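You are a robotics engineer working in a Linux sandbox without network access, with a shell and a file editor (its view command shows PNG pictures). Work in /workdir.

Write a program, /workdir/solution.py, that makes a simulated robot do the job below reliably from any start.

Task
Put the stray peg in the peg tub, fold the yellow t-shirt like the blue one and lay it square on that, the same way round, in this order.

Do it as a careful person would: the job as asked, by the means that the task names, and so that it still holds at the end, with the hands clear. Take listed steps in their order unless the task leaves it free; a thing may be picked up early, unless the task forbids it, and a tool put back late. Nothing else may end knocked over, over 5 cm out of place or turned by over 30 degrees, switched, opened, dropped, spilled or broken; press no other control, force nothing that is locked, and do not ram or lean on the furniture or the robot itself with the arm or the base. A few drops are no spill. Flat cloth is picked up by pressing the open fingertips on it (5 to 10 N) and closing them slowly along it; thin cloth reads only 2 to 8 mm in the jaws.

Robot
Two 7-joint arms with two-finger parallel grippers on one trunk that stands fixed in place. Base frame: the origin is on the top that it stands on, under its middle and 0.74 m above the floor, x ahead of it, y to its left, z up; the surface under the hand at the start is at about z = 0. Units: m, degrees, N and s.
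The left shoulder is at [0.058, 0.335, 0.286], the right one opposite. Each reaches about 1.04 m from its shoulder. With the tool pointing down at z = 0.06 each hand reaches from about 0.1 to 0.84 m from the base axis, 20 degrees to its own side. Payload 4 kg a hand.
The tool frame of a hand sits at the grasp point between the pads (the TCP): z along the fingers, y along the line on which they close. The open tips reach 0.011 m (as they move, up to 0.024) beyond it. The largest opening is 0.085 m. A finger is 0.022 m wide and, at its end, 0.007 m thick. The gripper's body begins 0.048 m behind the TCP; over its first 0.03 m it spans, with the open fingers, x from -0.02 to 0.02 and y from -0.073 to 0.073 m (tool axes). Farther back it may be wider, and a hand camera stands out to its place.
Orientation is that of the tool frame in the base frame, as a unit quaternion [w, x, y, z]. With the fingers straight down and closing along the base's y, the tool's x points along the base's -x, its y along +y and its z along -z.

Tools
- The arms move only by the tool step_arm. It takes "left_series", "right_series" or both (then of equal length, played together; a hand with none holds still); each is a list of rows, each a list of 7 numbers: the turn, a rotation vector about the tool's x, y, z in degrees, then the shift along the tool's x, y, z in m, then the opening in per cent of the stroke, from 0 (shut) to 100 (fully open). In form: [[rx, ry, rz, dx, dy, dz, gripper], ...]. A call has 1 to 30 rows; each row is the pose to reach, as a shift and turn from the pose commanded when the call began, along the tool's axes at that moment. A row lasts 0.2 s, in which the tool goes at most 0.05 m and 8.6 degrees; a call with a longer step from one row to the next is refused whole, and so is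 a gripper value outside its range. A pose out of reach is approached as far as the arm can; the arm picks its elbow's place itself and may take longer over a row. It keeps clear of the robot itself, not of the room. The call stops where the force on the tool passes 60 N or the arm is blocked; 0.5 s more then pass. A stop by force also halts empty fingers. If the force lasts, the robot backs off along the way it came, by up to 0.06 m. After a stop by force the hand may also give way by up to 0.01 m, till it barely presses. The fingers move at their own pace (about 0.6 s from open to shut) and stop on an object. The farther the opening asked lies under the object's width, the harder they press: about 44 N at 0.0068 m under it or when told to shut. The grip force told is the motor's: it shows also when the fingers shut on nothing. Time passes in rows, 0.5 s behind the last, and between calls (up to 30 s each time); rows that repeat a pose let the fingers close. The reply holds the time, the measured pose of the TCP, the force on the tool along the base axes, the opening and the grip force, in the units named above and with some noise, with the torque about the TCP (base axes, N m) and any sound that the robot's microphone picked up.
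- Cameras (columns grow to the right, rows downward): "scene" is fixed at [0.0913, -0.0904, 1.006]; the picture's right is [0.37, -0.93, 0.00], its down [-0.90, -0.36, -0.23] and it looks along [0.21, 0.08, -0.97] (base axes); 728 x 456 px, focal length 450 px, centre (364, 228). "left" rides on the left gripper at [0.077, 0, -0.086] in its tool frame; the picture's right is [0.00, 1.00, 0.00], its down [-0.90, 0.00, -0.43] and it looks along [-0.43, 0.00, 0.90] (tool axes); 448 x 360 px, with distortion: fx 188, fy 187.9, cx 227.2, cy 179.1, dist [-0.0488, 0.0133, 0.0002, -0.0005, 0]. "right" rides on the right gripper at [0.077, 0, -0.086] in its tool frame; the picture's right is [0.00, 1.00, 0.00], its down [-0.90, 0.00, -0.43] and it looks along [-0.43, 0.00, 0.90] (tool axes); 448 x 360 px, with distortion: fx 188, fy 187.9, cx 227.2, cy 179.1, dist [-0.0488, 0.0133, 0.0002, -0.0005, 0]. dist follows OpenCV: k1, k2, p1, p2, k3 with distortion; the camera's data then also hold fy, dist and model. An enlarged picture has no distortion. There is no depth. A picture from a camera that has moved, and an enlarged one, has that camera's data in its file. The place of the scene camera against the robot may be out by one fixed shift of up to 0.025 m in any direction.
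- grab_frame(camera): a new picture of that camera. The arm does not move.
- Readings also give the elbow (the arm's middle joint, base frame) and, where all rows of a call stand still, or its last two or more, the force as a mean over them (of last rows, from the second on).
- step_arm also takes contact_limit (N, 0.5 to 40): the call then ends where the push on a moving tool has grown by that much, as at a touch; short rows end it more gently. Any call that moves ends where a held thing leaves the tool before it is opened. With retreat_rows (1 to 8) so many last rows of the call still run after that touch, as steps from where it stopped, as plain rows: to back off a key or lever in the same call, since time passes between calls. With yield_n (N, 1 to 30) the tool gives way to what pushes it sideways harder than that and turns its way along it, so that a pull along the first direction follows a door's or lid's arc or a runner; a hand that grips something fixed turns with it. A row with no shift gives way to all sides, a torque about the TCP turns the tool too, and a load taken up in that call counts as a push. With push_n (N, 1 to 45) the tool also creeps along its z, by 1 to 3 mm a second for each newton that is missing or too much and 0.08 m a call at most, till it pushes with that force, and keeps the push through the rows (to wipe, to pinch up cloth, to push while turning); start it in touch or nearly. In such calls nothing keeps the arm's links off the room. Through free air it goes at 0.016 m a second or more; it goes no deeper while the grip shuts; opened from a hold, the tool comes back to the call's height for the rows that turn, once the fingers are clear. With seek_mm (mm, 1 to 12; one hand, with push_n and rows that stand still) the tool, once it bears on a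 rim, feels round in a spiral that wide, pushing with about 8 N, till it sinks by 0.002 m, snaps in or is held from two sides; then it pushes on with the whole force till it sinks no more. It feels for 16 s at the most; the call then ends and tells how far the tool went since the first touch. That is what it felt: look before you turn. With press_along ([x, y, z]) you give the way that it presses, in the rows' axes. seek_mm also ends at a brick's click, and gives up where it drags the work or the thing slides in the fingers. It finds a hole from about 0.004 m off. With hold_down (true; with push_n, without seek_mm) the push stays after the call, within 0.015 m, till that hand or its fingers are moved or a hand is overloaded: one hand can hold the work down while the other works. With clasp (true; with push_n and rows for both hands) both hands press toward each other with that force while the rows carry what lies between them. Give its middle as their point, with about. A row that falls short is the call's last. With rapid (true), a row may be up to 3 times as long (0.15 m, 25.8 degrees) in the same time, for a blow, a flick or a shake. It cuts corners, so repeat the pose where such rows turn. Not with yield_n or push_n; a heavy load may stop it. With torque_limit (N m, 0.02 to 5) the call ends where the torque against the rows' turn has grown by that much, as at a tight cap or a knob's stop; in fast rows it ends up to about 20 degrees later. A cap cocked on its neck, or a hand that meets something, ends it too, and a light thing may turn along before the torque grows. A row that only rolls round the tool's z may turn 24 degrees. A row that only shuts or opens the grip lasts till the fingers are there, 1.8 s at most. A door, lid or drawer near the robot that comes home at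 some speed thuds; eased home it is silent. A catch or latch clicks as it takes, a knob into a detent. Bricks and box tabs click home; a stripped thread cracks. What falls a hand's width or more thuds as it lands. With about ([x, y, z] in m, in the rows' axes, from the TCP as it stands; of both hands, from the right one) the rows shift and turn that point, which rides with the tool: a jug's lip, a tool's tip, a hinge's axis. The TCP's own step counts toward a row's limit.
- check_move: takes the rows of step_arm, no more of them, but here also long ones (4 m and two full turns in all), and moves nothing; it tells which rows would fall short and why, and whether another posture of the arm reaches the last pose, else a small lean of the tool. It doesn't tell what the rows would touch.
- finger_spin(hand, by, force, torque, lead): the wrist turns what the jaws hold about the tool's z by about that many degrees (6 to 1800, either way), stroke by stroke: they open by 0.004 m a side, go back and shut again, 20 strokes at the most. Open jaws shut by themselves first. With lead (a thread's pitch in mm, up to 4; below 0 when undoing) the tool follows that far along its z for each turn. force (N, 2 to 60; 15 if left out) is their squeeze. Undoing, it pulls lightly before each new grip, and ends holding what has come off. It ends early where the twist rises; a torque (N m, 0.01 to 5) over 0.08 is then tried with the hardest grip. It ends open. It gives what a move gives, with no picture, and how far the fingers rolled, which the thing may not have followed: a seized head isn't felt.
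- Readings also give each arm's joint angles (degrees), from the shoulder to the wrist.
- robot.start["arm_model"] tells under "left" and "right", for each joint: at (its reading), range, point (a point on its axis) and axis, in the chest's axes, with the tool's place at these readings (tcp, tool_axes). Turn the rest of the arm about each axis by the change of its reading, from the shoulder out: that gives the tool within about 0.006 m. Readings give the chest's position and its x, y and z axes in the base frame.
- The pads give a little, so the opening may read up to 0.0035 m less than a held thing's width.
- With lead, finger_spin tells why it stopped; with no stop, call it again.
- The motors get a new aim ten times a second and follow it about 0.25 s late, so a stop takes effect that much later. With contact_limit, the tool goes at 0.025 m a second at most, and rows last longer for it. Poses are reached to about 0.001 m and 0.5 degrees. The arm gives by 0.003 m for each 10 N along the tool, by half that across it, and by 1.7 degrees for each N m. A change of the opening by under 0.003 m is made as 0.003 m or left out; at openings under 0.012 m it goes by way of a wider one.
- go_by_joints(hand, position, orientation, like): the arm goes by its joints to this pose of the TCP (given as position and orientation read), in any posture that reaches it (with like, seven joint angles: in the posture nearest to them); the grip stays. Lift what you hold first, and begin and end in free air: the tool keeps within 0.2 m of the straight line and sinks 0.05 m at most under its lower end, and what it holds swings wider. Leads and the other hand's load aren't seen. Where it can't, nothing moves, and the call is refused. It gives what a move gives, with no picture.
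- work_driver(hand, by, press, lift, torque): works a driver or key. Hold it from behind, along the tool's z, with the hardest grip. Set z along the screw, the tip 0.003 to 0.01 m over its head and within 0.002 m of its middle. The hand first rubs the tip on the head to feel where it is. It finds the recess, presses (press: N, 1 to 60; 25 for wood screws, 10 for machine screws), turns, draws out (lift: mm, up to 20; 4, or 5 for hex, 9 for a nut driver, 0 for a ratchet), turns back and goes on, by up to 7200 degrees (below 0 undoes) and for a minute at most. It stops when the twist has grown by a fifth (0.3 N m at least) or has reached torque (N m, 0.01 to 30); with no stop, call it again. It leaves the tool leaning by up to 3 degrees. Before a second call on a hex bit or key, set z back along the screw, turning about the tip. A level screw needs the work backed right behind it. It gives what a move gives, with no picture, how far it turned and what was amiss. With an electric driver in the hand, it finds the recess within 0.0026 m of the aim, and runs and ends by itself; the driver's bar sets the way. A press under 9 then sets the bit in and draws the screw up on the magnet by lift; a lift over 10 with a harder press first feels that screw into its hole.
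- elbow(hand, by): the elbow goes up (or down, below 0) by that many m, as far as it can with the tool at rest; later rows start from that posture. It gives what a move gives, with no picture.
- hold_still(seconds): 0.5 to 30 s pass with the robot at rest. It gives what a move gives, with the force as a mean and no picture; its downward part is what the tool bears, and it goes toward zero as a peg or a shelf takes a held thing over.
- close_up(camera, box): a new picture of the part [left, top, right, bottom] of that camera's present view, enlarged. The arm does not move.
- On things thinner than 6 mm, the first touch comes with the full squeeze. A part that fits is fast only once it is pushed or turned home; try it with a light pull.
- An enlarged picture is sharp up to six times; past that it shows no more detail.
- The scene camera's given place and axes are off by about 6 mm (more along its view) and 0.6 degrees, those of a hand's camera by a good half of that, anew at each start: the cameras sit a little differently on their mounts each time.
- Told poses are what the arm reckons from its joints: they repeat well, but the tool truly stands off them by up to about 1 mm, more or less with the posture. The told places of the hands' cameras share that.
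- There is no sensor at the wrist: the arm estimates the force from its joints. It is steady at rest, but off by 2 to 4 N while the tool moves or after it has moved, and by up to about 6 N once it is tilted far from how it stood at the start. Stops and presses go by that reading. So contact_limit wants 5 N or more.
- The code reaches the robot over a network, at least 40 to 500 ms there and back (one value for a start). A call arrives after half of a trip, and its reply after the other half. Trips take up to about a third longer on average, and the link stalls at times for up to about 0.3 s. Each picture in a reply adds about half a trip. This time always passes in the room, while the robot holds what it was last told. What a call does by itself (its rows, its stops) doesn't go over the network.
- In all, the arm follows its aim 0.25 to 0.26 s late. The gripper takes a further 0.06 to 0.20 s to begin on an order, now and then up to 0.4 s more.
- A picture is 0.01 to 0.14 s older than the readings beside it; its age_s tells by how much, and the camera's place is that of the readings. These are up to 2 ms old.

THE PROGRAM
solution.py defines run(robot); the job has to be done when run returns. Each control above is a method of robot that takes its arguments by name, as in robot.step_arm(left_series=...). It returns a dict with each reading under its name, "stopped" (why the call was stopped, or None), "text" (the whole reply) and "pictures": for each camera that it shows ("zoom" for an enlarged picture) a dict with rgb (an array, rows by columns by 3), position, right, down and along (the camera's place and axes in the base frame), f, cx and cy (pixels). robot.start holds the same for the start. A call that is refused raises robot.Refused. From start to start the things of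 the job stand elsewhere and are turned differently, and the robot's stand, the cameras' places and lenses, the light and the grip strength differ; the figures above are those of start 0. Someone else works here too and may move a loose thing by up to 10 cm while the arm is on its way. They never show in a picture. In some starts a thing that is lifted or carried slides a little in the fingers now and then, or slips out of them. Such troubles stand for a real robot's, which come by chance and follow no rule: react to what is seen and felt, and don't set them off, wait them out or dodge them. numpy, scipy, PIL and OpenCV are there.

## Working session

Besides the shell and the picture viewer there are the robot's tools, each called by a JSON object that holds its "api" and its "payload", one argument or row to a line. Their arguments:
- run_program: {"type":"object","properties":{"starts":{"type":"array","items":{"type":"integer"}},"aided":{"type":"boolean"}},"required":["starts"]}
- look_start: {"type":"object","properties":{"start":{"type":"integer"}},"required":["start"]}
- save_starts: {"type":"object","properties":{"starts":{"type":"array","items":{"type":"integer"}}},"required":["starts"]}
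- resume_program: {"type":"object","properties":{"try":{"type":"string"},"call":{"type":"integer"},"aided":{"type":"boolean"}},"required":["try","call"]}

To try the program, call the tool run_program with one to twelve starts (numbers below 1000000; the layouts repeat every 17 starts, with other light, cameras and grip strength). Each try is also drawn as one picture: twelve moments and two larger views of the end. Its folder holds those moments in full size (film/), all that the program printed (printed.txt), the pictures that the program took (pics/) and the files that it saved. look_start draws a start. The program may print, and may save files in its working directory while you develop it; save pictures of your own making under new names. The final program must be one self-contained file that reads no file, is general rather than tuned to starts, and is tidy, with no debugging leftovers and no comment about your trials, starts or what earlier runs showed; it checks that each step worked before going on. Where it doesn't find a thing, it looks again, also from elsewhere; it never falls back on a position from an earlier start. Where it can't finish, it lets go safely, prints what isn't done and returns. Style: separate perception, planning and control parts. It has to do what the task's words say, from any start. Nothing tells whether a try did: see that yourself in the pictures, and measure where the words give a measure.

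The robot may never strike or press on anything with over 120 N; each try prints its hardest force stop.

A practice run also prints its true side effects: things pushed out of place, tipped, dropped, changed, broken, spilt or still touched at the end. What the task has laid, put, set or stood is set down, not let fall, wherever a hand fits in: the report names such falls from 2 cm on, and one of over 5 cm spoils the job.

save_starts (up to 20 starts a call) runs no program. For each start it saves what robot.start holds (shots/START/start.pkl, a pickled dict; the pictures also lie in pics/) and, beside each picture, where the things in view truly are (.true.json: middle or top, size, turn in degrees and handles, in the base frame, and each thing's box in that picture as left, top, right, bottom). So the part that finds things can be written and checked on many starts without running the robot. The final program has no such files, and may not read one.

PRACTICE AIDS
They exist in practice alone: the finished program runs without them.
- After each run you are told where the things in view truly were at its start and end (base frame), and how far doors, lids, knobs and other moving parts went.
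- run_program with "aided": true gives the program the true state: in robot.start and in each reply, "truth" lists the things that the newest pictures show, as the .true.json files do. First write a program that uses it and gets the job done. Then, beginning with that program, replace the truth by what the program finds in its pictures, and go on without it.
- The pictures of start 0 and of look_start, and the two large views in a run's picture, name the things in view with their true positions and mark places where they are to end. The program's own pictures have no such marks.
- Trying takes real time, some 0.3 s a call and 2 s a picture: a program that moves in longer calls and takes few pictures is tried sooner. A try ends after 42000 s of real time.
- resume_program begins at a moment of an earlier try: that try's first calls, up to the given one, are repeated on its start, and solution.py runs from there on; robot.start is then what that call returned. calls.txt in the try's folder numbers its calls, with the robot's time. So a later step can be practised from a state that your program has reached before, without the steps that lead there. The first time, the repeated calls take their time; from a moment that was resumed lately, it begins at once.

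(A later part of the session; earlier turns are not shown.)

```bash
cd /workdir; cat src/31_eyes.py src/40_job.py src/41_cloth.py src/dbg.py dev/s4.py build.py
```

```text
class Eyes:
    """Takes pictures with the hands' cameras and corrects them."""

    def __init__(self, robot):
        self.robot = robot
        self.mounting = {h: np.zeros(6) for h in HANDS}
        self.gains = {h: np.ones(3) for h in HANDS}

    def adjusted(self, view):
        return view.corrected(self.mounting).balanced(self.gains[view.hand])

    def whole(self, hand):
        return View.of(hand, self.robot.grab_frame(camera=hand)["pictures"][hand])

    def close_ups(self, whole, points, zoom=2.4):
        """Enlarged pictures that together show the points."""
        size = vec(*whole.rgb.shape[1::-1])
        pixels = whole.project(points)
        low, high = np.clip([pixels.min(0) - 6, pixels.max(0) + 6], 0, size)
        counts = np.clip(np.ceil((high - low) * zoom / size), 1, 2).astype(int)
        tile = np.maximum((high - low) / counts + 8, size / 5)
        views = []
        for index in np.ndindex(*counts):
            corner = np.clip(low + (high - low) * (np.array(index) + 0.5) / counts - tile / 2, 0, size - tile)
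            box = [int(v) for v in (*corner, *(corner + tile))]
            views.append(View.of(whole.hand, self.robot.close_up(camera=whole.hand, box=box)["pictures"]["zoom"]))
        return views

    def plate(self, views, grid):
        return Plate.of([self.adjusted(v) for v in views], grid)


# ======================================================================================
# The job
# ======================================================================================

WHOLE_TABLE = Grid.over((0.0, -0.8), (0.8, 0.9), 0.003)
LOOK_HEIGHT, LOOK_SPACING = 0.5, 0.15


class Job:
    def __init__(self, robot):
        self.arms, self.eyes = Arms(robot), Eyes(robot)
        self.start_views = [View.of(h, robot.start["pictures"][h]) for h in HANDS]
        self.layout = None
        self.shirt_place = vec(0.38, 0.1)
        self.level = 0.0
        self.laid_at = []

    # ---- looking ---------------------------------------------------------------------

    def rise(self):
        """Take hands that are near the table straight up."""
        low = {h: [To(p=at(a.p, 0.16), wish=a.lean)] for h, a in self.arms.aim.items() if a.p[2] < 0.15}
        if low:
            self.arms.move(low, fast=True)

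    def watch(self, spot, height=LOOK_HEIGHT, lean=8):
        """Hold both cameras side by side over a spot; returns their whole views."""
        self.rise()
        middle = vec(np.clip(spot[0] - 0.02, 0.33, 0.48), np.clip(spot[1], 0.06, 0.3))
        self.arms.move({h: [To(p=at(middle + vec(0, OUTWARD[h] * LOOK_SPACING), height), side=0,
                               wish=(lean, 0), gap=STROKE), To()] for h in HANDS}, fast=True)
        for hand in HANDS:
            self.arms.straighten(hand)
        return [self.eyes.whole(h) for h in HANDS]

    def shirt_close_ups(self, view, zoom=2.4):
        shirt = WHOLE_TABLE.points()[shirt_mask(self.eyes.plate([view], WHOLE_TABLE))]
        return self.eyes.close_ups(view, shirt, zoom) if len(shirt) else []

    def survey(self):
        """Calibrate the cameras, and find the table's edges, the tub and the pile."""
        arms, eyes = self.arms, self.eyes
        arms.move({h: [To(p=vec(0.4, 0.1 + 0.19 * OUTWARD[h], 0.42), side=90 * np.sign(arms.aim[h].side),
                          gap=STROKE), To()] for h in HANDS}, fast=True)
        views = [eyes.whole(h) for h in HANDS]
        close = [c for v in views for c in self.shirt_close_ups(v, 1)]
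        views += self.watch((0.42, 0.1))
        close += [c for v in views[2:] for c in self.shirt_close_ups(v, 1)]
        views += self.start_views
        dump('calib', (views, close))  # DBG
        eyes.gains = {h: colour_gains([eyes.plate([v], WHOLE_TABLE) for v in views if v.hand == h]) for h in HANDS}
        eyes.mounting = calibrate([v.balanced(eyes.gains[v.hand]) for v in views + close],
                                  Grid.over((0.1, -0.35), (0.66, 0.65), 0.0015))
        plates = [eyes.plate([v], WHOLE_TABLE) for v in views]
        self.layout = Layout(table_top(plates), None, None)
        self.note_things(plates)
        for spot in ((0.35, 0.0), (0.35, 0.3), (0.5, 0.0), (0.5, 0.3)):
            if self.layout.tub is None or self.layout.pile is None:
                self.note_things([eyes.plate([v], WHOLE_TABLE) for v in self.watch(spot)])
        if self.layout.tub is None or self.layout.pile is None:
            raise Failure("the tub or the pile was not found")
        log('layout', self.layout)  # DBG

    def note_things(self, plates):
        """Bring the places of the tub and the pile up to date, each from the best view of it."""
        for name, find in (("tub", find_tub), ("pile", find_pile)):
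            found = [(length(box.origin - p.eye[:2]), k, box) for k, p in enumerate(plates)
                     for box in [find(p, self.layout.table)] if box is not None]
            if found:
                setattr(self.layout, name, min(found)[2])

    def plate_near(self, hand, spot, reach=0.16):
        """A fine top view round a spot, from where the hand is."""
        grid = Grid.over(spot - reach, spot + reach, 0.001)
        return self.eyes.plate([self.eyes.whole(hand)], grid)

    def stand_aside(self, hand):
        """Waypoints that take a hand out of the other one's way."""
        return [To(p={"left": vec(0.4, 0.5, 0.42), "right": vec(0.5, -0.22, 0.38)}[hand], side=0)]

    # ---- the peg ---------------------------------------------------------------------

    def search_peg(self, tried):
        """The peg's box where it lies about, or None if it has been tried with and is in the tub."""
        fine = Grid.over((0.0, -0.6), (0.7, 0.7), 0.0015)
        for spot, height, lean in (((0.36, 0.0), 0.38, -8), ((0.45, 0.0), 0.5, 8), ((0.36, 0.3), 0.38, -8)):
            views = self.watch(spot, height, lean)
            self.note_things([self.eyes.plate([v], WHOLE_TABLE) for v in views])
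            for view in views[::-1]:
                below = np.array([(x, view.position[1] + y, 0) for x in (0.04, 0.66) for y in (-0.35, 0.2)])
                plate = self.eyes.plate([view] + self.eyes.close_ups(view, below, 1.6), fine)
                peg = find_peg(plate, self.layout.table)
                if peg is not None or (tried and peg_in_tub(plate, self.layout.tub)):
                    return peg
        raise Failure("the peg was not found")

    def handiest(self, hand, p, closing, gap):
        """The easier of the two poses at p in which a hand closes along a bearing."""
        side = self.arms.aim[hand].side
        return min(grasp_poses(hand, p, closing, gap), key=lambda way: way[0] + abs(way[1].side - side) / 500)[1]

    def pick_peg(self, hand, peg):
        """Go over the peg, aim anew till it lies where it was seen, and take it; tell if it is held."""
        arms = self.arms
        for _ in range(4):
            grasp = self.handiest(hand, at(peg.origin, 0.026), peg.angle + 90, 0.034)
            log('peg', peg, grasp, awkwardness(hand, grasp))  # DBG
            over = grasp.p - 0.135 * finger_axis(grasp.lean)
            arms.move({hand: [To(p=over, side=grasp.side, wish=grasp.lean, gap=0.05), To()],
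                       OTHER[hand]: self.stand_aside(OTHER[hand])}, fast=True)
            aimed, peg = peg, find_peg(self.plate_near(hand, peg.origin), self.layout.table)
            if peg is None:
                return False
            if length(peg.origin - aimed.origin) < 0.012 and abs(wrap(2 * (peg.angle - aimed.angle))) < 16:
                break
        else:
            return False
        slant = abs(finger_axis(grasp.lean)[:2] @ heading(peg.angle + 90))
        place = at(peg.origin, 0.026 + slant * grasp.gap / 4)
        side = grasp.side + wrap(2 * (peg.angle - grasp.side)) / 2
        return arms.move({hand: [To(p=place - 0.05 * finger_axis(grasp.lean), side=side, lean=grasp.lean, gap=grasp.gap, rows=3),
                                 To(p=place, lean=grasp.lean, rows=3), To(gap=0, rows=4)]}) and self.holds_peg(hand)

    def holds_peg(self, hand):
        return 0.005 < self.arms.gap(hand) < 0.025

    def set_peg_in_tub(self, hand):
        """Carry the held peg over the tub's middle and lower it till it touches."""
        arms = self.arms
        height, tub = arms.aim[hand].p[2], self.layout.tub
        if not arms.move({hand: [To(p=at(arms.aim[hand].p, 0.11), wish=arms.aim[hand].lean)]}):
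            return
        for _ in range(4):
            goal = self.handiest(hand, at(tub.origin, height), tub.angle + 90, 0.0)
            if not arms.move({hand: [To(p=at(tub.origin, 0.13), side=goal.side, lean=goal.lean), To()]}):
                return
            aimed, tub = tub, find_tub_below(self.plate_near(hand, tub.origin, 0.22), tub)
            log('tub', tub)  # DBG
            if tub is None:
                tub = self.look_for_tub(hand, aimed)
            elif length(tub.origin - aimed.origin) < 0.012 and abs(wrap(2 * (tub.angle - aimed.angle))) < 24:
                break
        self.layout.tub = tub
        if self.holds_peg(hand) and arms.move({hand: [To(p=at(tub.origin, height + 0.016), lean=goal.lean)]}):
            arms.move({hand: [To(p=at(tub.origin, height - 0.002), lean=goal.lean, rows=4)]}, contact_limit=6)
            arms.move({hand: [To(p=arms.aim[hand].p + vec(0, 0, 0.001), lean=goal.lean, gap=0.028, rows=3),
                              To(p=at(tub.origin, 0.1), lean=goal.lean), To(p=at(tub.origin, 0.22), wish=goal.lean)]})

    def look_for_tub(self, hand, tub):
        """Look from higher up for a tub that is no longer where it was."""
        self.arms.move({hand: [To(p=at(tub.origin, 0.36)), To()]})
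        return find_tub(self.eyes.plate([self.eyes.whole(hand)], WHOLE_TABLE), self.layout.table) or tub

    def stow_peg(self):
        for attempt in range(6):
            peg = self.search_peg(attempt > 0)
            if peg is None:
                return
            hand = "right" if peg.origin[1] + self.layout.tub.origin[1] < 0.3 else "left"
            held = self.pick_peg(hand, peg)
            if held:
                self.set_peg_in_tub(hand)
            self.let_go(hand)
            if held and peg_in_tub(self.plate_near(hand, self.layout.tub.origin), self.layout.tub):
                return
        raise Failure("the peg could not be put in the tub")

    def let_go(self, hand):
        """Open a hand, having first lowered to the table whatever it still holds."""
        aim = self.arms.aim[hand]
        if aim.gap == 0:
            if self.arms.gap(hand) > 0.0008 and aim.p[2] > 0.035:
                self.arms.move({hand: [To(p=at(aim.p, 0.08), wish=aim.lean)]})
                self.arms.move({hand: [To(p=at(aim.p, 0.028), wish=aim.lean)]}, contact_limit=6)
            self.arms.move({hand: [To(gap=0.028, rows=3)]})

    # ---- handling cloth --------------------------------------------------------------

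    def look_at_shirt(self):
        """The shirt's relief, from a place where both cameras see all of it."""
        eyes = self.eyes
        for spot in (self.shirt_place, None, None, (0.36, 0.3), (0.48, 0.0), None):
            views = self.watch(self.shirt_place if spot is None else spot)
            wide = [eyes.plate([v], WHOLE_TABLE) for v in views]
            self.note_things(wide)
            masks = [shirt_mask(p) for p in wide]
            places = WHOLE_TABLE.cells[masks[0] | masks[1]]
            if (masks[0] & masks[1]).sum() * WHOLE_TABLE.cell ** 2 < 0.008:
                continue
            middle = (places.min(0) + places.max(0)) / 2
            whole = all(morph(p.seen, cv2.MORPH_ERODE, 2)[m].all() for p, m in zip(wide, masks))
            moved, self.shirt_place = length(middle - self.shirt_place), middle
            if whole or moved < 0.02:
                grid = Grid.over(places.min(0) - 0.03, places.max(0) + 0.03, 0.00125)
                plates = [eyes.plate([v] + eyes.close_ups(v, WHOLE_TABLE.points()[m]), grid) for v, m in zip(views, masks)]
                relief = relief_of(plates, [shirt_mask(p) for p in plates], 0.085)
                if relief.area > 0.07:
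                    self.level = np.clip(np.percentile(relief.height[relief.mask], 12) - 0.003, -0.007, 0.004)
                relief.height -= self.level
                snapshot(self, plates, relief)  # DBG
                return relief
        raise Failure("the yellow shirt was not found")

    def holding(self):
        return [h for h in HANDS if self.arms.aim[h].gap == 0 and self.arms.gap(h) > 0.0007]

    def approach(self, pinches):
        """Waypoints to just over the pinches; a hand without one stands aside."""
        return {h: [To(p=pinches[h].p - 0.06 * finger_axis(pinches[h].lean), side=pinches[h].side,
                       lean=pinches[h].lean, gap=pinches[h].gap)] if h in pinches else self.stand_aside(h)
                for h in HANDS}

    def descent(self, pinches):
        """Waypoints that set the open fingertips on the cloth and close them along the table."""
        ways = {}
        for hand, q in pinches.items():
            slant = abs(finger_axis(q.lean)[:2] @ heading(q.side + 90))
            p = q.p + vec(0, 0, slant * q.gap / 4)
            ways[hand] = [To(p=p - 0.012 * finger_axis(q.lean), lean=q.lean, rows=2), To(p=p, lean=q.lean, rows=2),
                          To(p=q.p + vec(0, 0, 0.002), lean=q.lean, gap=0, rows=5)]
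        return ways

    def can_reach(self, pinches):
        return self.arms.reaches({h: w + [To(p=pinches[h].p, lean=pinches[h].lean)] * (h in pinches)
                                  for h, w in self.approach(pinches).items()})

    def pinch(self, pinches):
        """Pinch the cloth; tell whether every hand has it."""
        done = self.arms.move(self.approach(pinches), fast=True) and self.arms.move(self.descent(pinches))
        return done and set(self.holding()) == set(pinches)

    def release(self, away=None):
        """Open the closed hands where they are, and draw them up from the cloth."""
        ways = {}
        for hand, aim in self.arms.aim.items():
            if aim.gap == 0:
                back = at((0, 0) if away is None else away, 0)
                ways[hand] = [To(p=aim.p + vec(0, 0, 0.002), lean=aim.lean, gap=0.025, rows=3),
                              To(p=aim.p + back - 0.03 * finger_axis(aim.lean), lean=aim.lean, rows=2),
                              To(p=aim.p + back - 0.13 * finger_axis(aim.lean), wish=aim.lean)]
        if ways:
            self.arms.move(ways, fast=True)

    def abreast(self, middle, angle, span, z, sides, **how):
        """One waypoint for each hand of sides: span apart, across the direction angle."""
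        ways = {}
        for hand, side in sides.items():
            p = at(middle + heading(angle + 90) * OUTWARD[hand] * span / 2, z)
            neutral = neutral_side(hand, p, vec(0, 0))
            ways[hand] = [To(p=p, side=np.clip(side + angle, neutral - 140, neutral + 140), **how)]
        return ways

    def hang_up(self, hold):
        """Lift the pinched shirt and turn it to hang across the table; returns the hands' sides."""
        ends = np.array([hold.pinches[h].p[:2] for h in HANDS])
        span, goal = length(ends[0] - ends[1]), self.hanging_place()
        sides = {h: hold.pinches[h].side + hold.turn for h in HANDS}
        stages = [self.abreast(ends.mean(0) + (goal - ends.mean(0)) * t ** 1.3, -hold.turn * (1 - t), span * 0.97,
                               TIP_ON_TABLE + (HANG_HEIGHT - TIP_ON_TABLE) * t ** 0.8, sides, step=0.05)
                  for t in (0.1, 0.3, 0.55, 0.8, 1)]
        self.arms.move(joined(stages))
        return sides

    def hanging_place(self):
        between = (self.layout.tub.origin[1] + self.layout.pile.origin[1]) / 2
        return vec(min(0.42, self.layout.edge - 0.1), np.clip(between, 0.03, 0.14))

    def span(self):
        return float(length(self.arms.position("left") - self.arms.position("right")))

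    def stretch(self, sides):
        """Draw the hands apart till the cloth between them is taut."""
        self.arms.move(self.abreast(self.hanging_place(), 0, 0.52, HANG_HEIGHT, sides, step=0.015), contact_limit=6)

    def lay(self, place, span, sides):
        """Lay the hanging shirt toward the robot, so that its lower end trails."""
        long = hanging_length(span)
        drag = float(np.clip(self.layout.edge - 0.01 - place.world((long, 0))[0], 0.03, 0.08))
        path = [(long + drag, min(HANG_HEIGHT + 0.02, long + 0.07), 1), (long + drag, long + 0.03, 3),
                (0.6 * long + drag / 2, 0.6 * long, 1), (0.05, 0.06, 1), (0, 0.032, 2)]
        done = self.arms.move(joined([self.abreast(place.world((ahead, 0)), place.angle, span, z, sides, rows=rows)
                                      for ahead, z, rows in path]))
        self.shirt_place = place.world((long / 2, 0))
        return done

    def put_down(self, sides, room=footprint):
        """Lay the shirt down from whichever hands hold it, and let go."""
        for _ in range(3):
            hands = self.holding()
            if not hands:
                break
            span = self.span() - 0.012 if len(hands) == 2 else 0.0
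            if len(hands) == 1:
                self.arms.move({OTHER[hands[0]]: [replace(w, gap=0.03) for w in self.stand_aside(OTHER[hands[0]])]}, fast=True)
            place = laying_place(self.layout, span, room(span), hands)
            log('lay', hands, round(span, 3), place)  # DBG
            if self.lay(place, span, {h: sides[h] for h in hands}) or self.arms.aim[hands[0]].p[2] < 0.07:
                break
        self.laid_at = [self.arms.position(h)[:2] for h in self.holding()]
        self.release()

    def shake_out(self, hold):
        """Pinch, lift, stretch and lay the shirt."""
        if not self.pinch(hold.pinches):
            self.release()
            return
        sides = self.hang_up(hold)
        if len(self.holding()) == 2:
            self.stretch(sides)
        held_snapshot(self)  # DBG
        self.put_down(sides)
import time as _time, pickle as _pickle
_T0 = _time.time(); _log = open('log.txt', 'w')
def log(*a): print(*a, file=_log, flush=True)
def note(s, hs):
    st = s.state
    extra = [l for l in st['text'].split('\n') if not l.startswith(('time', 'left_', 'right_', 'chest', 'left joints', 'right joints', 'stops so', 'hardest press'))]
    log(f"  [{st['time']:.1f} {_time.time()-_T0:.0f}s]", *[f"| {h[0]} {np.round(s.position(h),3)} s{s.aim[h].side:.0f} l{np.round(s.aim[h].lean)} d{np.round((s.position(h)-s.aim[h].p)*1000)} g{s.gap(h)*1000:.1f} F{st[h+'_contact_force']} e{st[h+'_elbow'][1]:.2f}" for h in hs], *(['\n    >>', extra, [st[h+'_joint angles'] for h in hs]] if extra else []))
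import dataclasses as _dc
def _plain(o):
    if _dc.is_dataclass(o): return {'__c': type(o).__name__, **{f.name: _plain(getattr(o, f.name)) for f in _dc.fields(o)}}
    if isinstance(o, dict): return {k: _plain(v) for k, v in o.items()}
    if isinstance(o, (list, tuple)): return [_plain(v) for v in o]
    if isinstance(o, np.ndarray) and o.ndim == 3 and o.shape[2] == 3 and o.size > 9000: return np.clip(o + .5, 0, 255).astype('u1')
    return o
def dump(name, obj): _pickle.dump(_plain(obj), open(name + '.pkl', 'wb'))
_N = [0]; _TRUTH = {}
class Spy:
    def __init__(s, r): s._r = r
    def __getattr__(s, k):
        f = getattr(s._r, k)
        if k not in ('grab_frame', 'close_up'): return f
        def g(**kw):
            r = f(**kw)
            for t in r.get('truth', []):
                if 'centre' in t: _TRUTH[t['name']] = t
            return r
        return g
def snapshot(job, plates, relief):
    _N[0] += 1; t = _TRUTH.get('yellow t-shirt', {})
    dump('look%02d' % _N[0], dict(plates=plates, relief=relief, layout=job.layout, truth=dict(_TRUTH), laid_at=job.laid_at, level=job.level, time=job.arms.state['time']))
    log('LOOK', _N[0], 'area %.3f' % relief.area, 'open', t.get('lies_open'), 'level %.4f' % job.level)
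def held_snapshot(job):
    job.eyes.robot.grab_frame(camera='scene'); t = _TRUTH.get('yellow t-shirt')
    log('HELD span %.3f' % job.span(), [round(job.arms.gap(h) * 1000, 1) for h in HANDS], t and {h: np.round(length(np.array(t['own_corners'] + [t['neck']]) - job.arms.position(h)) * 100).astype(int).tolist() for h in HANDS})
def run(robot):
    job=Job(Spy(robot)); job.survey()
    job.stow_peg()
    for k in range(NHOLD):
        R=job.look_at_shirt()
        for hold in opening_holds(job.layout,R,job.laid_at):
            if job.can_reach(hold.pinches): break
        log('HOLD',{h:(q.p[:2].round(3).tolist(),round(q.side),q.lean.tolist()) for h,q in hold.pinches.items()},round(hold.turn),round(hold.cost,2))
        dump('hold%02d'%_N[0],hold)
        job.shake_out(hold)
    job.look_at_shirt()
    log('done')
NHOLD=1
"""build.py [final] [extra.py]: join src/NN_*.py into solution.py"""
import sys,glob,re
final='final' in sys.argv
parts=[open(f).read() for f in sorted(glob.glob('/workdir/src/[0-9]*.py'))]
if final:
    s=''.join(parts); s=''.join(l for l in s.splitlines(True) if '# DBG' not in l)
else:
    s=''.join(parts)+'\n\n'+open('/workdir/src/dbg.py').read()+''.join(open(f).read() for f in sys.argv[1:] if f.endswith('.py'))
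compile(s,'solution.py','exec'); open('/workdir/solution.py','w').write(s); print(len(s.splitlines()),'lines')
```

```bash
cd /workdir; cat dev/ed.py dev/env.py dev/see.py dev/logs.sh dev/lib1.py dev/e7.py; ls runs | tail -30; ls pics | head -50
```

```text
import os; os.chdir('/workdir/src')
def sub(p,a,b):
    s=open(p).read(); assert a in s,(p,a); open(p,'w').write(s.replace(a,b))
def between(p,a,b,new):
    s=open(p).read(); i=s.index(a); j=s.index(b,i+1) if b else len(s); open(p,'w').write(s[:i]+new+s[j:])
def add(p,t): open(p,'a').write(t)
import glob,sys,os,pickle,json
sys.path.insert(0,'/workdir/dev')
from viz import sheet
exec(compile(''.join(open(_f).read() for _f in sorted(glob.glob('/workdir/src/[0-9]*.py'))),'/workdir/solution.py','exec'))
np.set_printoptions(precision=3,suppress=True,linewidth=200)
VERB=[True]
def log(*a):
    if VERB[0]: print(*a)
def dump(*a): pass
def bgr(i): return np.ascontiguousarray(i[:,:,::-1])
def draw(R,hm=0.05,size=None,scale=1.0,span=0.56):
    """colour and height side by side, centred, fixed span; returns images and a point mapper"""
    c=(R.points.min(0)+R.points.max(0))/2; g=Grid.over(c-span/2,c+span/2,span/(size or 374))
    idx=R.grid.index(g.cells)[...,::-1].astype('f4')
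    m=cv2.remap(R.mask.astype('u1'),idx,None,cv2.INTER_NEAREST)>0
    a=cv2.remap(R.rgb.astype('f4'),idx,None,cv2.INTER_LINEAR); a=np.where(m[...,None],a,a*0.45)
    h=cv2.remap(R.height.astype('f4'),idx,None,cv2.INTER_LINEAR)
    b=cv2.applyColorMap(np.clip((h+0.003)/hm*255,0,255).astype('u1'),cv2.COLORMAP_TURBO)*m[...,None]
    px=lambda p:tuple(int(round(x)) for x in g.index(np.array(p)[:2])[::-1])
    return bgr(np.clip(a,0,255).astype('u1')),b.astype('u1'),px
def unplain(o):
    if isinstance(o,dict) and '__c' in o: return globals()[o['__c']](**{k:unplain(v) for k,v in o.items() if k!='__c'})
    if isinstance(o,dict): return {k:unplain(v) for k,v in o.items()}
    if isinstance(o,list): return [unplain(v) for v in o]
    return o
def load(p): return unplain(pickle.load(open(p,'rb')))
"""see.py RUN[:start,..] [first last] [size] [h]: looks of runs, one row per start"""
from env import *
def panel(f,size,hm=0.05,span=0.56):
    d=load(f); R=d['relief']; a,b,px=draw(R,size=size,hm=hm,span=span)
    t=d['truth'].get('yellow t-shirt')
    for im in (a,b):
        if t:
            for p,c in zip(t['own_corners']+[t['neck']],[(255,0,0),(255,255,0),(0,0,255),(255,0,255),(255,255,255)]): cv2.circle(im,px(p),3,c,-1)
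        hf=f.replace('look','hold')
        if os.path.exists(hf):
            H=load(hf)
            for h,q in (H.pinches if hasattr(H,'pinches') else H).items():
                n=heading(q.side+90)*q.gap/2; cv2.line(im,px(q.p[:2]-n),px(q.p[:2]+n),(0,255,0) if h=='left' else (255,255,255),2)
    return a,b,d
if __name__=='__main__':
    run,_,st=sys.argv[1].partition(':'); A=sys.argv[2:]
    lo,hi=(int(A[0]),int(A[1])) if len(A)>1 else (1,99); size=int(A[2]) if len(A)>2 else 300; H='h' in A
    ds=[f'/workdir/runs/{run}_start{s}' for s in st.split(',')] if st else sorted(glob.glob(f'/workdir/runs/{run}_*'),key=lambda d:int(d.split('start')[1]))
    rows=[];labs=[]
    for d in ds:
        fs=sorted(glob.glob(d+'/look*.pkl')); fs=fs[lo:] if lo<0 else [f for f in fs if lo<=int(f[-6:-4])<=hi]
        ps=[panel(f,size,span=0.3 if 'z' in A else 0.56) for f in fs]
        rows.append([p[0] for p in ps]); labs.append([f"{d.split('start')[1]}.{int(f[-6:-4])}" for f in fs])
        if H: rows.append([p[1] for p in ps]); labs.append(['']*len(ps))
    n=max(map(len,rows)); blank=np.zeros_like(rows[0][0])
    per=max(1,1650//(n*size))
    if H and per>1:
        rows=[r+[blank]*(n-len(r)) for r in rows]; labs=[l+['']*(n-len(l)) for l in labs]
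    sheet([x for r in rows for x in r+[blank]*(n-len(r))],n*per,'/workdir/pics/a.png',labels=[x for l in labs for x in l+['']*(n-len(l))])
#!/bin/bash
# logs.sh RUN [pattern]
cd /workdir; for d in runs/$1_*; do echo "== $d $(tail -1 $d/log.txt | cut -c1-60)"; grep -E "${2:->>}" $d/log.txt | sed 's/calib \[.*\] \[/calib [/; s/np.float64//g; s/array//g' | cut -c1-${3:-200}; done
import numpy as np, cv2, time
_T0=time.time()
from scipy.spatial.transform import Rotation as Rot

HANDS=('left','right')
OTHER={'left':'right','right':'left'}
SHOULDER={'left':np.array([0.06,0.335,0.286]),'right':np.array([0.06,-0.335,0.286])}
UPPER_ARM,FOREARM,HAND_LENGTH=0.421,0.314,0.31
STROKE=0.085
_log=open('log.txt','w')
def log(*a): print(*a,file=_log,flush=True)
def V(*a): return np.array(a,float)
def unit(v): return np.asarray(v,float)/max(np.linalg.norm(v),1e-9)
def wrap(a): return (a+180)%360-180
def bearing(v): return float(np.degrees(np.arctan2(v[1],v[0])))
def heading(a): return V(np.cos(np.radians(a)),np.sin(np.radians(a)))
def perp(v): return V(-v[1],v[0])
def at(xy,z): return V(xy[0],xy[1],z)

def tool_rotation(side,lean):
    return Rot.from_rotvec([lean[1],-lean[0],0],degrees=True)*Rot.from_euler('z',side,degrees=True)*Rot.from_euler('x',180,degrees=True)
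def lean_axes(leans):
    a=np.radians(np.linalg.norm(leans,axis=-1,keepdims=True))
    return np.concatenate([np.radians(leans)*np.sinc(a/np.pi),-np.cos(a)],-1)
def arm_strain(hand,p,leans):
    z=lean_axes(np.atleast_2d(leans)); d=p-HAND_LENGTH*z-SHOULDER[hand]
    D=np.linalg.norm(d,axis=1,keepdims=True); u=d/D
    a=np.arccos(np.clip((UPPER_ARM**2+D*D-FOREARM**2)/(2*UPPER_ARM*D),-1,1))
    up=V(0,0,1)-u[:,2:]*u; up/=np.linalg.norm(up,axis=1,keepdims=True)+1e-9
    e=UPPER_ARM*(np.cos(a)*u+np.sin(a)*up); f=d-e; f/=np.linalg.norm(f,axis=1,keepdims=True)
    bend=np.degrees(np.arccos(np.clip((f*z).sum(1),-1,1))); D=D[:,0]
    over=lambda x:np.maximum(x,0)
    e=e+SHOULDER[hand]
    wall=over(-0.37-e[:,1]) if hand=='right' else 0
    return (over(0.27-D)+over(D-0.71)+over(-0.08-e[:,0])+wall)*200+over(bend-106)+over(22-bend)
_G=np.stack(np.meshgrid(np.arange(-66,67,3.),np.arange(-66,67,3.)),-1).reshape(-1,2); _G=_G[np.linalg.norm(_G,axis=1)<=66]
def easy_lean(hand,p,want=(0,0)):
    want=np.array(want,float)
    if arm_strain(hand,p,want)[0]==0: return want
    return _G[np.argmin(arm_strain(hand,p,_G)*20+np.linalg.norm(_G-want,axis=1))]

class Pose:
    def __init__(s,p,side,lean,gap): s.p,s.side,s.lean,s.gap=np.array(p,float),float(side),np.array(lean,float),gap
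    @property
    def R(s): return tool_rotation(s.side,s.lean)
    def mix(s,o,t): return Pose(s.p+(o.p-s.p)*t,s.side+(o.side-s.side)*t,s.lean+(o.lean-s.lean)*t,o.gap)

class Bot:
    def __init__(s,robot):
        s.r=robot; s.st=robot.start
        s.st=robot.hold_still(seconds=0.5)
        s.aim={h:s.measured(h,s.gap(h) if s.gap(h)>0.015 else 0) for h in HANDS}
    def pos(s,h): return np.array(s.st[h+'_position'])
    def gap(s,h): return s.st[h+'_finger_gap']
    def force(s,h): return np.array(s.st[h+'_contact_force'])
    def arm_bearing(s,h,p,lean): return bearing(p-HAND_LENGTH*lean_axes(np.array(lean,float))-SHOULDER[h])
    def measured(s,h,gap):
        q=s.st[h+'_orientation']; R=Rot.from_quat([q[1],q[2],q[3],q[0]])
        z=R.apply([0,0,1.]); lean=unit(z[:2])*np.degrees(np.arccos(np.clip(-z[2],-1,1)))
        side=bearing((Rot.from_rotvec([lean[1],-lean[0],0],degrees=True).inv()*R).apply([1.,0,0]))
        j7=s.st[h+'_joint angles'][6]; guess=s.arm_bearing(h,s.pos(h),lean)+(-j7 if h=='left' else j7)
        return Pose(s.pos(h),guess+wrap(side-guess),lean,gap)
    def side_for(s,h,p,closing,prefer=None,lean=(0,0)):
        b=s.arm_bearing(h,p,lean); c=[b+wrap(closing+k-b) for k in (90,-90)]
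        ok=[x for x in c if abs(x-b)<150]
        if prefer is None: prefer=s.aim[h].side
        return min(ok,key=lambda x:abs(x-prefer))
    def note(s,tag='',hs=HANDS):
        st=s.st
        extra=[l for l in st['text'].split('\n') if not l.startswith(('time','left_','right_','chest','left joints','right joints','stops so'))]
        log(f"[{st['time']:.1f} {time.time()-_T0:.0f}s] {tag}",*[f"| {h[0]} {np.round(s.pos(h),3)} d{np.round((s.pos(h)-s.aim[h].p)*1000,1)} g{s.gap(h)*1000:.1f} F{st[h+'_contact_force']} el{np.round(st[h+'_elbow'],2)}" for h in hs],*(['\n    >>',extra,[st[h+'_joint angles'] for h in hs]] if extra else []))
    def series(s,rows):
        out={}
        for h,rs in rows.items():
            p0,R0=s.aim[h].p,s.aim[h].R.inv()
            out[h+'_series']=[[*map(float,(R0*q.R).as_rotvec(degrees=True)),*map(float,R0.apply(q.p-p0)),float(min(100,100*q.gap/STROKE))] for q in rs]
        return out
    def play(s,rows,**kw):
        n=len(next(iter(rows.values())))
        for a in range(0,n,30):
            part={h:rs[a:a+30] for h,rs in rows.items()}
            s.st=s.r.step_arm(**s.series(part),**kw)
            short=bool(s.st['stopped']) or 'out of reach' in s.st['text']
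            for h,rs in part.items(): s.aim[h]=s.measured(h,rs[-1].gap) if short else rs[-1]
            s.note(hs=list(rows))
            if short: return False
        return True
    def poses(s,ways):
        out={}
        for h,ws in ways.items():
            c=s.aim[h]; out[h]=[]
            for w in ws:
                p=np.array(w.get('p',c.p),float)
                lean=w['lean'] if 'lean' in w else easy_lean(h,p,w.get('want',(0,0))) if 'p' in w else c.lean
                c=Pose(p,w.get('side',c.side),lean,w.get('gap',c.gap)); out[h].append(c)
        return out
    def check(s,left=None,right=None):
        r=s.r.check_move(**s.series(s.poses({h:w for h,w in (('left',left),('right',right)) if w is not None})))
        log('check',{k:v for k,v in r.items() if k not in ('pictures','truth')})
    def path(s,ways,step=0.045,turn=8.0,hold=0,**kw):
        cur={h:s.aim[h] for h in ways}; rows={h:[] for h in ways}; P=s.poses(ways)
        if kw.get('rapid'): turn*=3
        for i in range(len(next(iter(ways.values())))):
            n=1
            for h in ways:
                w=ways[h][i]; c=cur[h]; q=P[h][i]
                n=max(n,w.get('rows',1),int(np.ceil(np.linalg.norm(q.p-c.p)/w.get('step',step))),int(np.ceil(np.hypot(q.side-c.side,np.linalg.norm(q.lean-c.lean))*1.05/turn)))
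            for h in ways:
                for k in range(1,n+1):
                    q=cur[h].mix(P[h][i],k/n)
                    if ways[h][i].get('slow'): q.gap=cur[h].gap+(q.gap-cur[h].gap)*k/n
                    rows[h].append(q)
                cur[h]=P[h][i]
        for h in ways: rows[h]+=[rows[h][-1]]*hold
        return s.play(rows,**kw)
    def go(s,left=None,right=None,**kw):
        return s.path({h:(w if isinstance(w,list) else [w]) for h,w in (('left',left),('right',right)) if w is not None},**kw)
    def pinch(s,g,z=0.0235,sweep=0.0):
        """g: {hand:(xy,inward)}"""
        ways={}
        for h,(xy,n) in g.items():
            l=n*3.0; e=xy+n*sweep
            ways[h]=[dict(p=at(xy,z+0.012),lean=l),dict(p=at(xy,z),lean=l,rows=2)]
            ways[h]+=[dict(p=at(e,z+0.001),lean=l,gap=0,rows=5,slow=True),dict(lean=l)] if sweep else [dict(lean=l,gap=0)]
        s.go(**ways)
    def hover(s,g,gap=0.04,z=0.09,prefer={}):
        s.go(**{h:dict(p=at(xy,z),side=s.side_for(h,at(xy,z),bearing(n),prefer.get(h)),gap=gap) for h,(xy,n) in g.items()},rapid=True,step=0.12)
    def pic(s,cam='scene',box=None):
        r=s.r.grab_frame(camera=cam) if box is None else s.r.close_up(camera=cam,box=[int(x) for x in box])
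        s.truth={t['name']:t for t in r.get('truth',[]) if 'centre' in t}
        t=s.truth.get('yellow t-shirt')
        if t and t['own_corners']!=getattr(s,'_oc',0): s._oc=t['own_corners']; log('   truth',cam,'own',t['own_corners'],'neck',t['neck'],'open',t['lies_open'],'top',t['top_z'],'corners',t['corners'])
        return r['pictures'][cam if box is None else 'zoom']

def look(b,yc=0.04,x=0.40,z=0.45,half=0.16,box=(84,0,370,215)):
    b.go(left=dict(p=V(x,yc+half,z),side=0,gap=0.085),right=dict(p=V(x,yc-half,z),side=0,gap=0.085),rapid=True,step=0.12,hold=1)
    for h,s in (('left',1),('right',-1)):
        o=int(s*half*188/0.6)
        b.pic(h,[box[0]+o,box[1],box[2]+o,box[3]])

def qpinch(b,g,z=0.0235,n=5):
    b.go(**{h:[dict(p=at(xy,z+0.012),lean=l),dict(p=at(xy,z),lean=l,rows=2),dict(p=at(xy,z+0.002),lean=l,gap=0,rows=n)] for h,(xy,l) in g.items()})
def grip(b,g,gap=0.04,z=0.0235,prefer={},leans={}):
    """g: {hand:(xy,closing bearing)}"""
    w={}
    for h,(xy,c) in g.items():
        l=leans.get(h,V(0,0)); sd=b.side_for(h,at(xy,0.05),c,prefer.get(h))
        w[h]=[dict(p=at(xy,0.075),side=sd,gap=gap,lean=l,step=0.12),dict(p=at(xy,z+0.012),lean=l,rows=2),dict(p=at(xy,z),lean=l,rows=2),dict(p=at(xy,z+0.002),lean=l,gap=0,rows=5)]
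    b.go(rapid=True,**w)
def release(b,hs,up=0.10,gap=0.025,shift={}):
    b.go(rapid=True,**{h:[dict(p=b.aim[h].p+V(0,0,0.002),lean=b.aim[h].lean,gap=gap,rows=3),dict(p=b.aim[h].p+at(shift.get(h,(0,0)),0.03),lean=b.aim[h].lean,rows=2),dict(p=b.aim[h].p+at(shift.get(h,(0,0)),up),step=0.1)] for h in hs})
def arc(a,c,top,end=0.035,n=5,over=0.0):
    out=[]
    for t in np.linspace(0,1,n+1)[1:]:
        s=(1-np.cos(np.pi*t))/2*0.5+t*0.5
        out.append(dict(p=at(a+(c-a)*s,0.0255+(end-0.0255)*t+top*np.sin(np.pi*t)),step=0.03))
    return out
def run(robot):
    b=Bot(robot)
    A={'left':V(0.368,0.099),'right':V(0.366,-0.059)}
    grip(b,{'left':(A['left'],0),'right':(A['right'],0)},prefer={'left':90,'right':90},gap=0.05)
    b.pic('left'); b.pic('right')
    if min(map(b.gap,HANDS))<0.001: return
    ax=heading(-6); n=perp(ax); P=V(0.316,0.416); w=0.081
    b.go(**{h:[dict(p=at(A[h]+V(0.03,0),0.12)),dict(p=at(A[h]+V(0.12,0),0.23)),dict(p=at(A[h]+V(0.1,0.02),0.30))] for h in HANDS}); b.pic('scene',[180,20,500,300])
    def ways(pts,**k):
        return {h:[dict(p=at(P+ax*s+n*w*sg,z),side=84,want=(0,0) if h=='left' else heading(100)*l,**k) for s,z,l in pts] for h,sg in (('left',1),('right',-1))}
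    W=ways([(-0.10,0.30,22)]); b.go(**W,hold=4); b.pic('scene',[0,60,330,380])
    b.go(**ways([(-0.09,0.26,22),(-0.02,0.21,22),(0.08,0.11,22),(0.11,0.08,22)],step=0.03))
    release(b,HANDS,gap=0.025,shift={'left':ax*0.01,'right':ax*0.01-n*0.02})
    b.go(left=dict(p=V(0.38,0.5,0.3)),right=dict(p=V(0.38,0.15,0.3)),rapid=True,step=0.12)
    look(b,yc=0.27,x=0.38)
    b.pic('left',[150,80,300,200]); b.pic('right',[60,80,210,200])
013_start10
014_start10
015_start10
016_start10
017_start10
018_start10
019_start0
019_start1
019_start10
019_start11
019_start2
019_start3
019_start4
019_start5
019_start6
019_start7
019_start8
019_start9
020_start11
020_start12
020_start15
020_start2
020_start24
020_start30
021_start15
022_start11
022_start18
022_start20
022_start24
023_start11
a.png
b.png
m0.png
m1.png
m2.png
```

```bash
cd /workdir; cat runs/023_start11/log.txt | cut -c1-260; cat dev/layouts.py; cat dev/viz.py
```

```text
  [3.6 2s] | l [0.4   0.289 0.42 ] s-90 l[0. 0.] d[ 0. -1.  0.] g85.2 F[-1.5, 1.0, 0.8] e0.38 | r [ 0.4   -0.089  0.42 ] s90 l[0. 0.] d[1. 1. 0.] g85.2 F[-1.0, 0.1, -1.4] e-0.21
  [8.0 7s] | l [0.4  0.25 0.5 ] s0 l[8. 0.] d[-0. -0.  0.] g85.2 F[0.4, 1.3, 0.5] e0.34 | r [ 0.4  -0.05  0.5 ] s0 l[8. 2.] d[ 0. -0. -0.] g85.2 F[-1.6, -0.3, -2.2] e-0.17
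  straighten right [81.7, 22.3, 72.5, 55.4, -22.3, 107.4, -20.8] [33.2, 15.8, -14.2, 53.2, 8.5, 104.6, -44.0]
  [12.9 10s] | r [ 0.4  -0.05  0.5 ] s0 l[8. 2.] d[0. 0. 0.] g85.2 F[-1.1, -0.9, -1.6] e-0.27
calib [(0, 2, 55), (0, 3, 34), (0, 4, 30), (0, 5, 7), (0, 8, 24), (0, 9, 13), (1, 2, 12), (1, 3, 37), (1, 4, 7), (1, 5, 28), (1, 8, 7), (1, 9, 18), (2, 3, 60), (2, 4, 35), (2, 5, 17), (2, 6, 12), (3, 4, 22), (3, 5, 44), (3, 6, 5), (3, 7, 8), (3, 8, 12), (4, 5,
layout Layout(table=Box(origin=array([0.2165, 0.0165]), angle=0.0, size=array([0.633, 1.419]), top=0.0), tub=Box(origin=array([ 0.34683214, -0.09857227]), angle=np.float64(77.7352294921875), size=array([0.13351678, 0.09349503]), top=0.04), pile=Box(origin=arra
  [18.4 17s] | l [0.34  0.21  0.379] s0 l[-8.  0.] d[ 0. -1. -1.] g85.2 F[0.9, 0.1, -0.1] e0.34 | r [ 0.34 -0.09  0.38] s0 l[-8.  0.] d[1. 0. 0.] g85.2 F[-2.6, -0.6, -1.3] e-0.29
  straighten left [0.2, 5.3, -22.3, 88.6, -1.0, 94.0, -22.8] [14.2, 4.5, -6.5, 89.0, -2.3, 94.0, -21.0]
  [20.4 19s] | l [0.34 0.21 0.38] s0 l[-8. -0.] d[0. 0. 0.] g85.2 F[0.7, 0.1, -0.5] e0.33
peg Box(origin=array([ 0.1059165 , -0.00621733]), angle=79.78975972172718, size=array([0.07554302, 0.02338593]), top=0.01) Pose(p=array([ 0.1059165 , -0.00621733,  0.026     ]), side=np.float64(79.7897597217272), lean=array([-10., -46.]), gap=0.034) 0.00139380
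  [25.2 23s] | r [0.129 0.092 0.118] s80 l[-10. -42.] d[ 2.  1. -0.] g50.1 F[-1.7, -0.2, 0.2] e0.01 | l [0.4  0.5  0.42] s0 l[0. 0.] d[0. 0. 0.] g85.2 F[-1.2, -0.4, 0.9] e0.35
  [30.0 28s] | r [ 0.106 -0.008  0.026] s80 l[-10. -46.] d[1. 2. 0.] g12.3 F[0.1, -0.9, 0.4] e0.01
  [31.2 29s] | r [ 0.106 -0.008  0.11 ] s80 l[-10. -46.] d[ 2.  1. -1.] g12.3 F[-0.9, -0.1, -0.5] e-0.02
  [33.7 32s] | r [ 0.35  -0.099  0.13 ] s77 l[0. 0.] d[2. 1. 0.] g12.3 F[-2.5, 0.1, -3.1] e-0.30
tub Box(origin=array([ 0.34865328, -0.09869049]), angle=np.float64(77.90524291992188), size=array([0.13283286, 0.09443618]), top=0.04)
  [35.4 34s] | r [ 0.35  -0.097  0.044] s77 l[0. 0.] d[2. 2. 2.] g12.0 F[-3.0, -0.9, 5.1] e-0.26
  [36.6 35s] | r [ 0.35  -0.097  0.044] s78 l[0. 0.] d[0. 0. 0.] g12.0 F[-2.3, -0.7, -1.5] e-0.26 
    >> ["stopped in row 2 (right hand): the force on the tool changed by as much as was asked; the commanded pose now lies on the row's line, as far along as the tool got"] [[18.1, 37.7, -28.8, 119.5, 35.0, 31.1, 5.2]]
  [39.3 37s] | r [ 0.348 -0.1    0.22 ] s78 l[0. 0.] d[-0. -1.  1.] g27.9 F[-2.9, -1.3, -0.8] e-0.33
  [42.0 40s] | l [0.358 0.25  0.5  ] s0 l[8. 0.] d[-2.  0. -0.] g85.2 F[-1.8, 1.1, 2.4] e0.34 | r [ 0.359 -0.052  0.5  ] s0 l[8. 0.] d[-1. -2.  0.] g85.2 F[-2.7, 0.2, -1.4] e-0.26
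LOOK 1 area 0.029 open 0.23 level 0.0000
HOLD {'left': ([0.212, 0.143], -66, [-4.0, 10.0]), 'right': ([0.401, 0.072], 35, [0.0, 0.0])} -69 -1.56
  [46.6 45s] | l [0.213 0.135 0.082] s-66 l[-4. 10.] d[-3.  2. -1.] g45.3 F[-0.4, 2.3, 1.4] e0.22 | r [0.402 0.072 0.084] s35 l[0. 0.] d[ 1. -0.  1.] g45.3 F[-0.3, 0.0, -0.9] e-0.11
  [49.9 75s] | l [0.212 0.145 0.029] s-66 l[-4. 10.] d[0. 1. 3.] g0.0 F[3.7, -0.2, 10.0] e0.17 | r [0.4   0.073 0.028] s35 l[0. 0.] d[-1.  2.  3.] g2.7 F[-4.5, 0.9, 1.2] e-0.09
  [53.4 107s] | l [0.218 0.123 0.153] s-66 l[-4. 10.] d[-3.  2. -0.] g24.9 F[-1.3, 0.0, -1.0] e0.26 | r [0.401 0.071 0.157] s35 l[0. 0.] d[ 0. -1.  1.] g24.9 F[-2.6, -0.4, -2.6] e-0.14
  [55.4 109s] | l [0.328 0.312 0.5  ] s0 l[8. 0.] d[-2.  1. -0.] g85.2 F[-2.9, 0.8, 0.5] e0.36 | r [0.329 0.009 0.5  ] s0 l[8. 2.] d[-1. -1.  0.] g85.2 F[-2.9, 0.0, -2.4] e-0.24
LOOK 2 area 0.030 open 0.23 level 0.0000
done
import json,numpy as np
X=[.59,.58,.58,.52,.59,.62,.66,.48,.64,.57,.62,.53,.65,.64,.54,.62,.59]
extra={4:([0.275,0.555],75),13:([0.335,0.415],80),15:([0.365,0.26],115)}
LAY=[]
for i in range(17):
    th={}
    for c in ['scene','left','right']:
        for t in json.load(open(f'/workdir/shots/{i}/pics/000_{c}.true.json'))['things']:
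            if 'centre' in t: th.setdefault(t['name'],t)
    pile=(th['folded blue t-shirt']['centre'][:2],th['folded blue t-shirt']['yaw']) if 'folded blue t-shirt' in th else extra[i]
    LAY.append(dict(X=X[i],pile=pile,tub=(th['peg tub']['centre'][:2],th['peg tub']['yaw'])))
def sdbox(P,c,yaw,sx,sy):
    a=np.radians(yaw); d=P-np.array(c); u=np.abs(d@[np.cos(a),np.sin(a)])-sx/2; v=np.abs(d@[-np.sin(a),np.cos(a)])-sy/2
    return np.hypot(np.maximum(u,0),np.maximum(v,0))+np.minimum(np.maximum(u,v),0)
if __name__=='__main__':
    half=[(-.21,0),(-.21,.15),(0.04,.15),(0.02,.18),(.11,.225),(.21,.05)]
    def dense(pl): return np.concatenate([np.linspace(a,b,6) for a,b in zip(pl,pl[1:])])
    H=dense(half); S=np.vstack([H,H*[1,-1]]); sleeve=np.abs(S[:,1])>0.155
    C=np.stack(np.meshgrid(np.arange(.2,.5,.01),np.arange(-.25,.35,.01)),-1).reshape(-1,1,2)
    ths=list(range(0,360,20)); print('   ',*[f'{t:4d}' for t in ths])
    for i,L in enumerate(LAY):
        o=[]
        for t in ths:
            a=np.radians(t); P=C+S@np.array([[np.cos(a),np.sin(a)],[-np.sin(a),np.cos(a)]])
            d=np.minimum.reduce([sdbox(P,*L['pile'],.2,.235),sdbox(P,*L['tub'],.13,.09),L['X']-P[...,0]+0.02+0.03*sleeve,sdbox(P,(0.02,0),0,.14,.1),np.linalg.norm(P-[.06,.33],axis=-1)-.06,np.linalg.norm(P-[.06,-.33],axis=-1)-.06])
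            o.append(d.min(1).max())
        print(f'{i:3d}',*[f'{x*1000:4.0f}' for x in o])
import cv2, numpy as np, pickle, json
def load_pic(path):
    d=json.load(open(path.replace('.png','.json')))
    d={k:(np.array(v) if isinstance(v,list) else v) for k,v in d.items()}
    d['rgb']=cv2.imread(path)[:,:,::-1].copy(); return d
def project(p,P):
    d=P-p['position']; z=d@p['along']; x=(d@p['right'])/z; y=(d@p['down'])/z
    if 'dist' in p:
        k1,k2,p1,p2,k3=p['dist']; r=x*x+y*y; s=1+k1*r+k2*r*r+k3*r**3
        x,y=x*s+2*p1*x*y+p2*(r+2*x*x), y*s+p1*(r+2*y*y)+2*p2*x*y
    u=p['f']*x+p['cx']; v=p.get('fy',p['f'])*y+p['cy']
    u[z<=0.01]=-100
    return u,v
def top(p,x0=-0.15,x1=0.75,y0=-0.75,y1=0.95,res=0.003,z=0,grid=True):
    xs=np.arange(x1,x0,-res); ys=np.arange(y1,y0,-res)
    X,Y=np.meshgrid(xs,ys,indexing='ij'); P=np.stack([X,Y,np.full_like(X,z)],-1)
    u,v=project(p,P)
    im=cv2.remap(np.ascontiguousarray(p['rgb'][:,:,::-1]),u.astype('f4'),v.astype('f4'),cv2.INTER_LINEAR)
    if grid:
        for x in np.arange(-0.2,1,0.1):
            for y in np.arange(-0.8,1,0.1):
                c=(int(round((y1-y)/res)),int(round((x1-x)/res)))
                cv2.circle(im,c,2 if abs(y)<1e-6 or abs(x)<1e-6 else 1,(255,255,255),-1)
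    return im
def sheet(ims,cols,path,w=None,labels=None):
    if w: ims=[cv2.resize(i,(w,int(w*i.shape[0]/i.shape[1])),interpolation=cv2.INTER_AREA if i.shape[1]>w else cv2.INTER_CUBIC) for i in ims]
    H=max(i.shape[0] for i in ims); W=max(i.shape[1] for i in ims)
    rows=(len(ims)+cols-1)//cols
    o=np.zeros((rows*H,cols*W,3),np.uint8)
    for k,i in enumerate(ims):
        r,c=divmod(k,cols); o[r*H:r*H+i.shape[0],c*W:c*W+i.shape[1]]=i
        cv2.putText(o,str(labels[k] if labels else k),(c*W+3,r*H+14),0,0.5,(255,255,255),1)
    cv2.imwrite(path,o)
```

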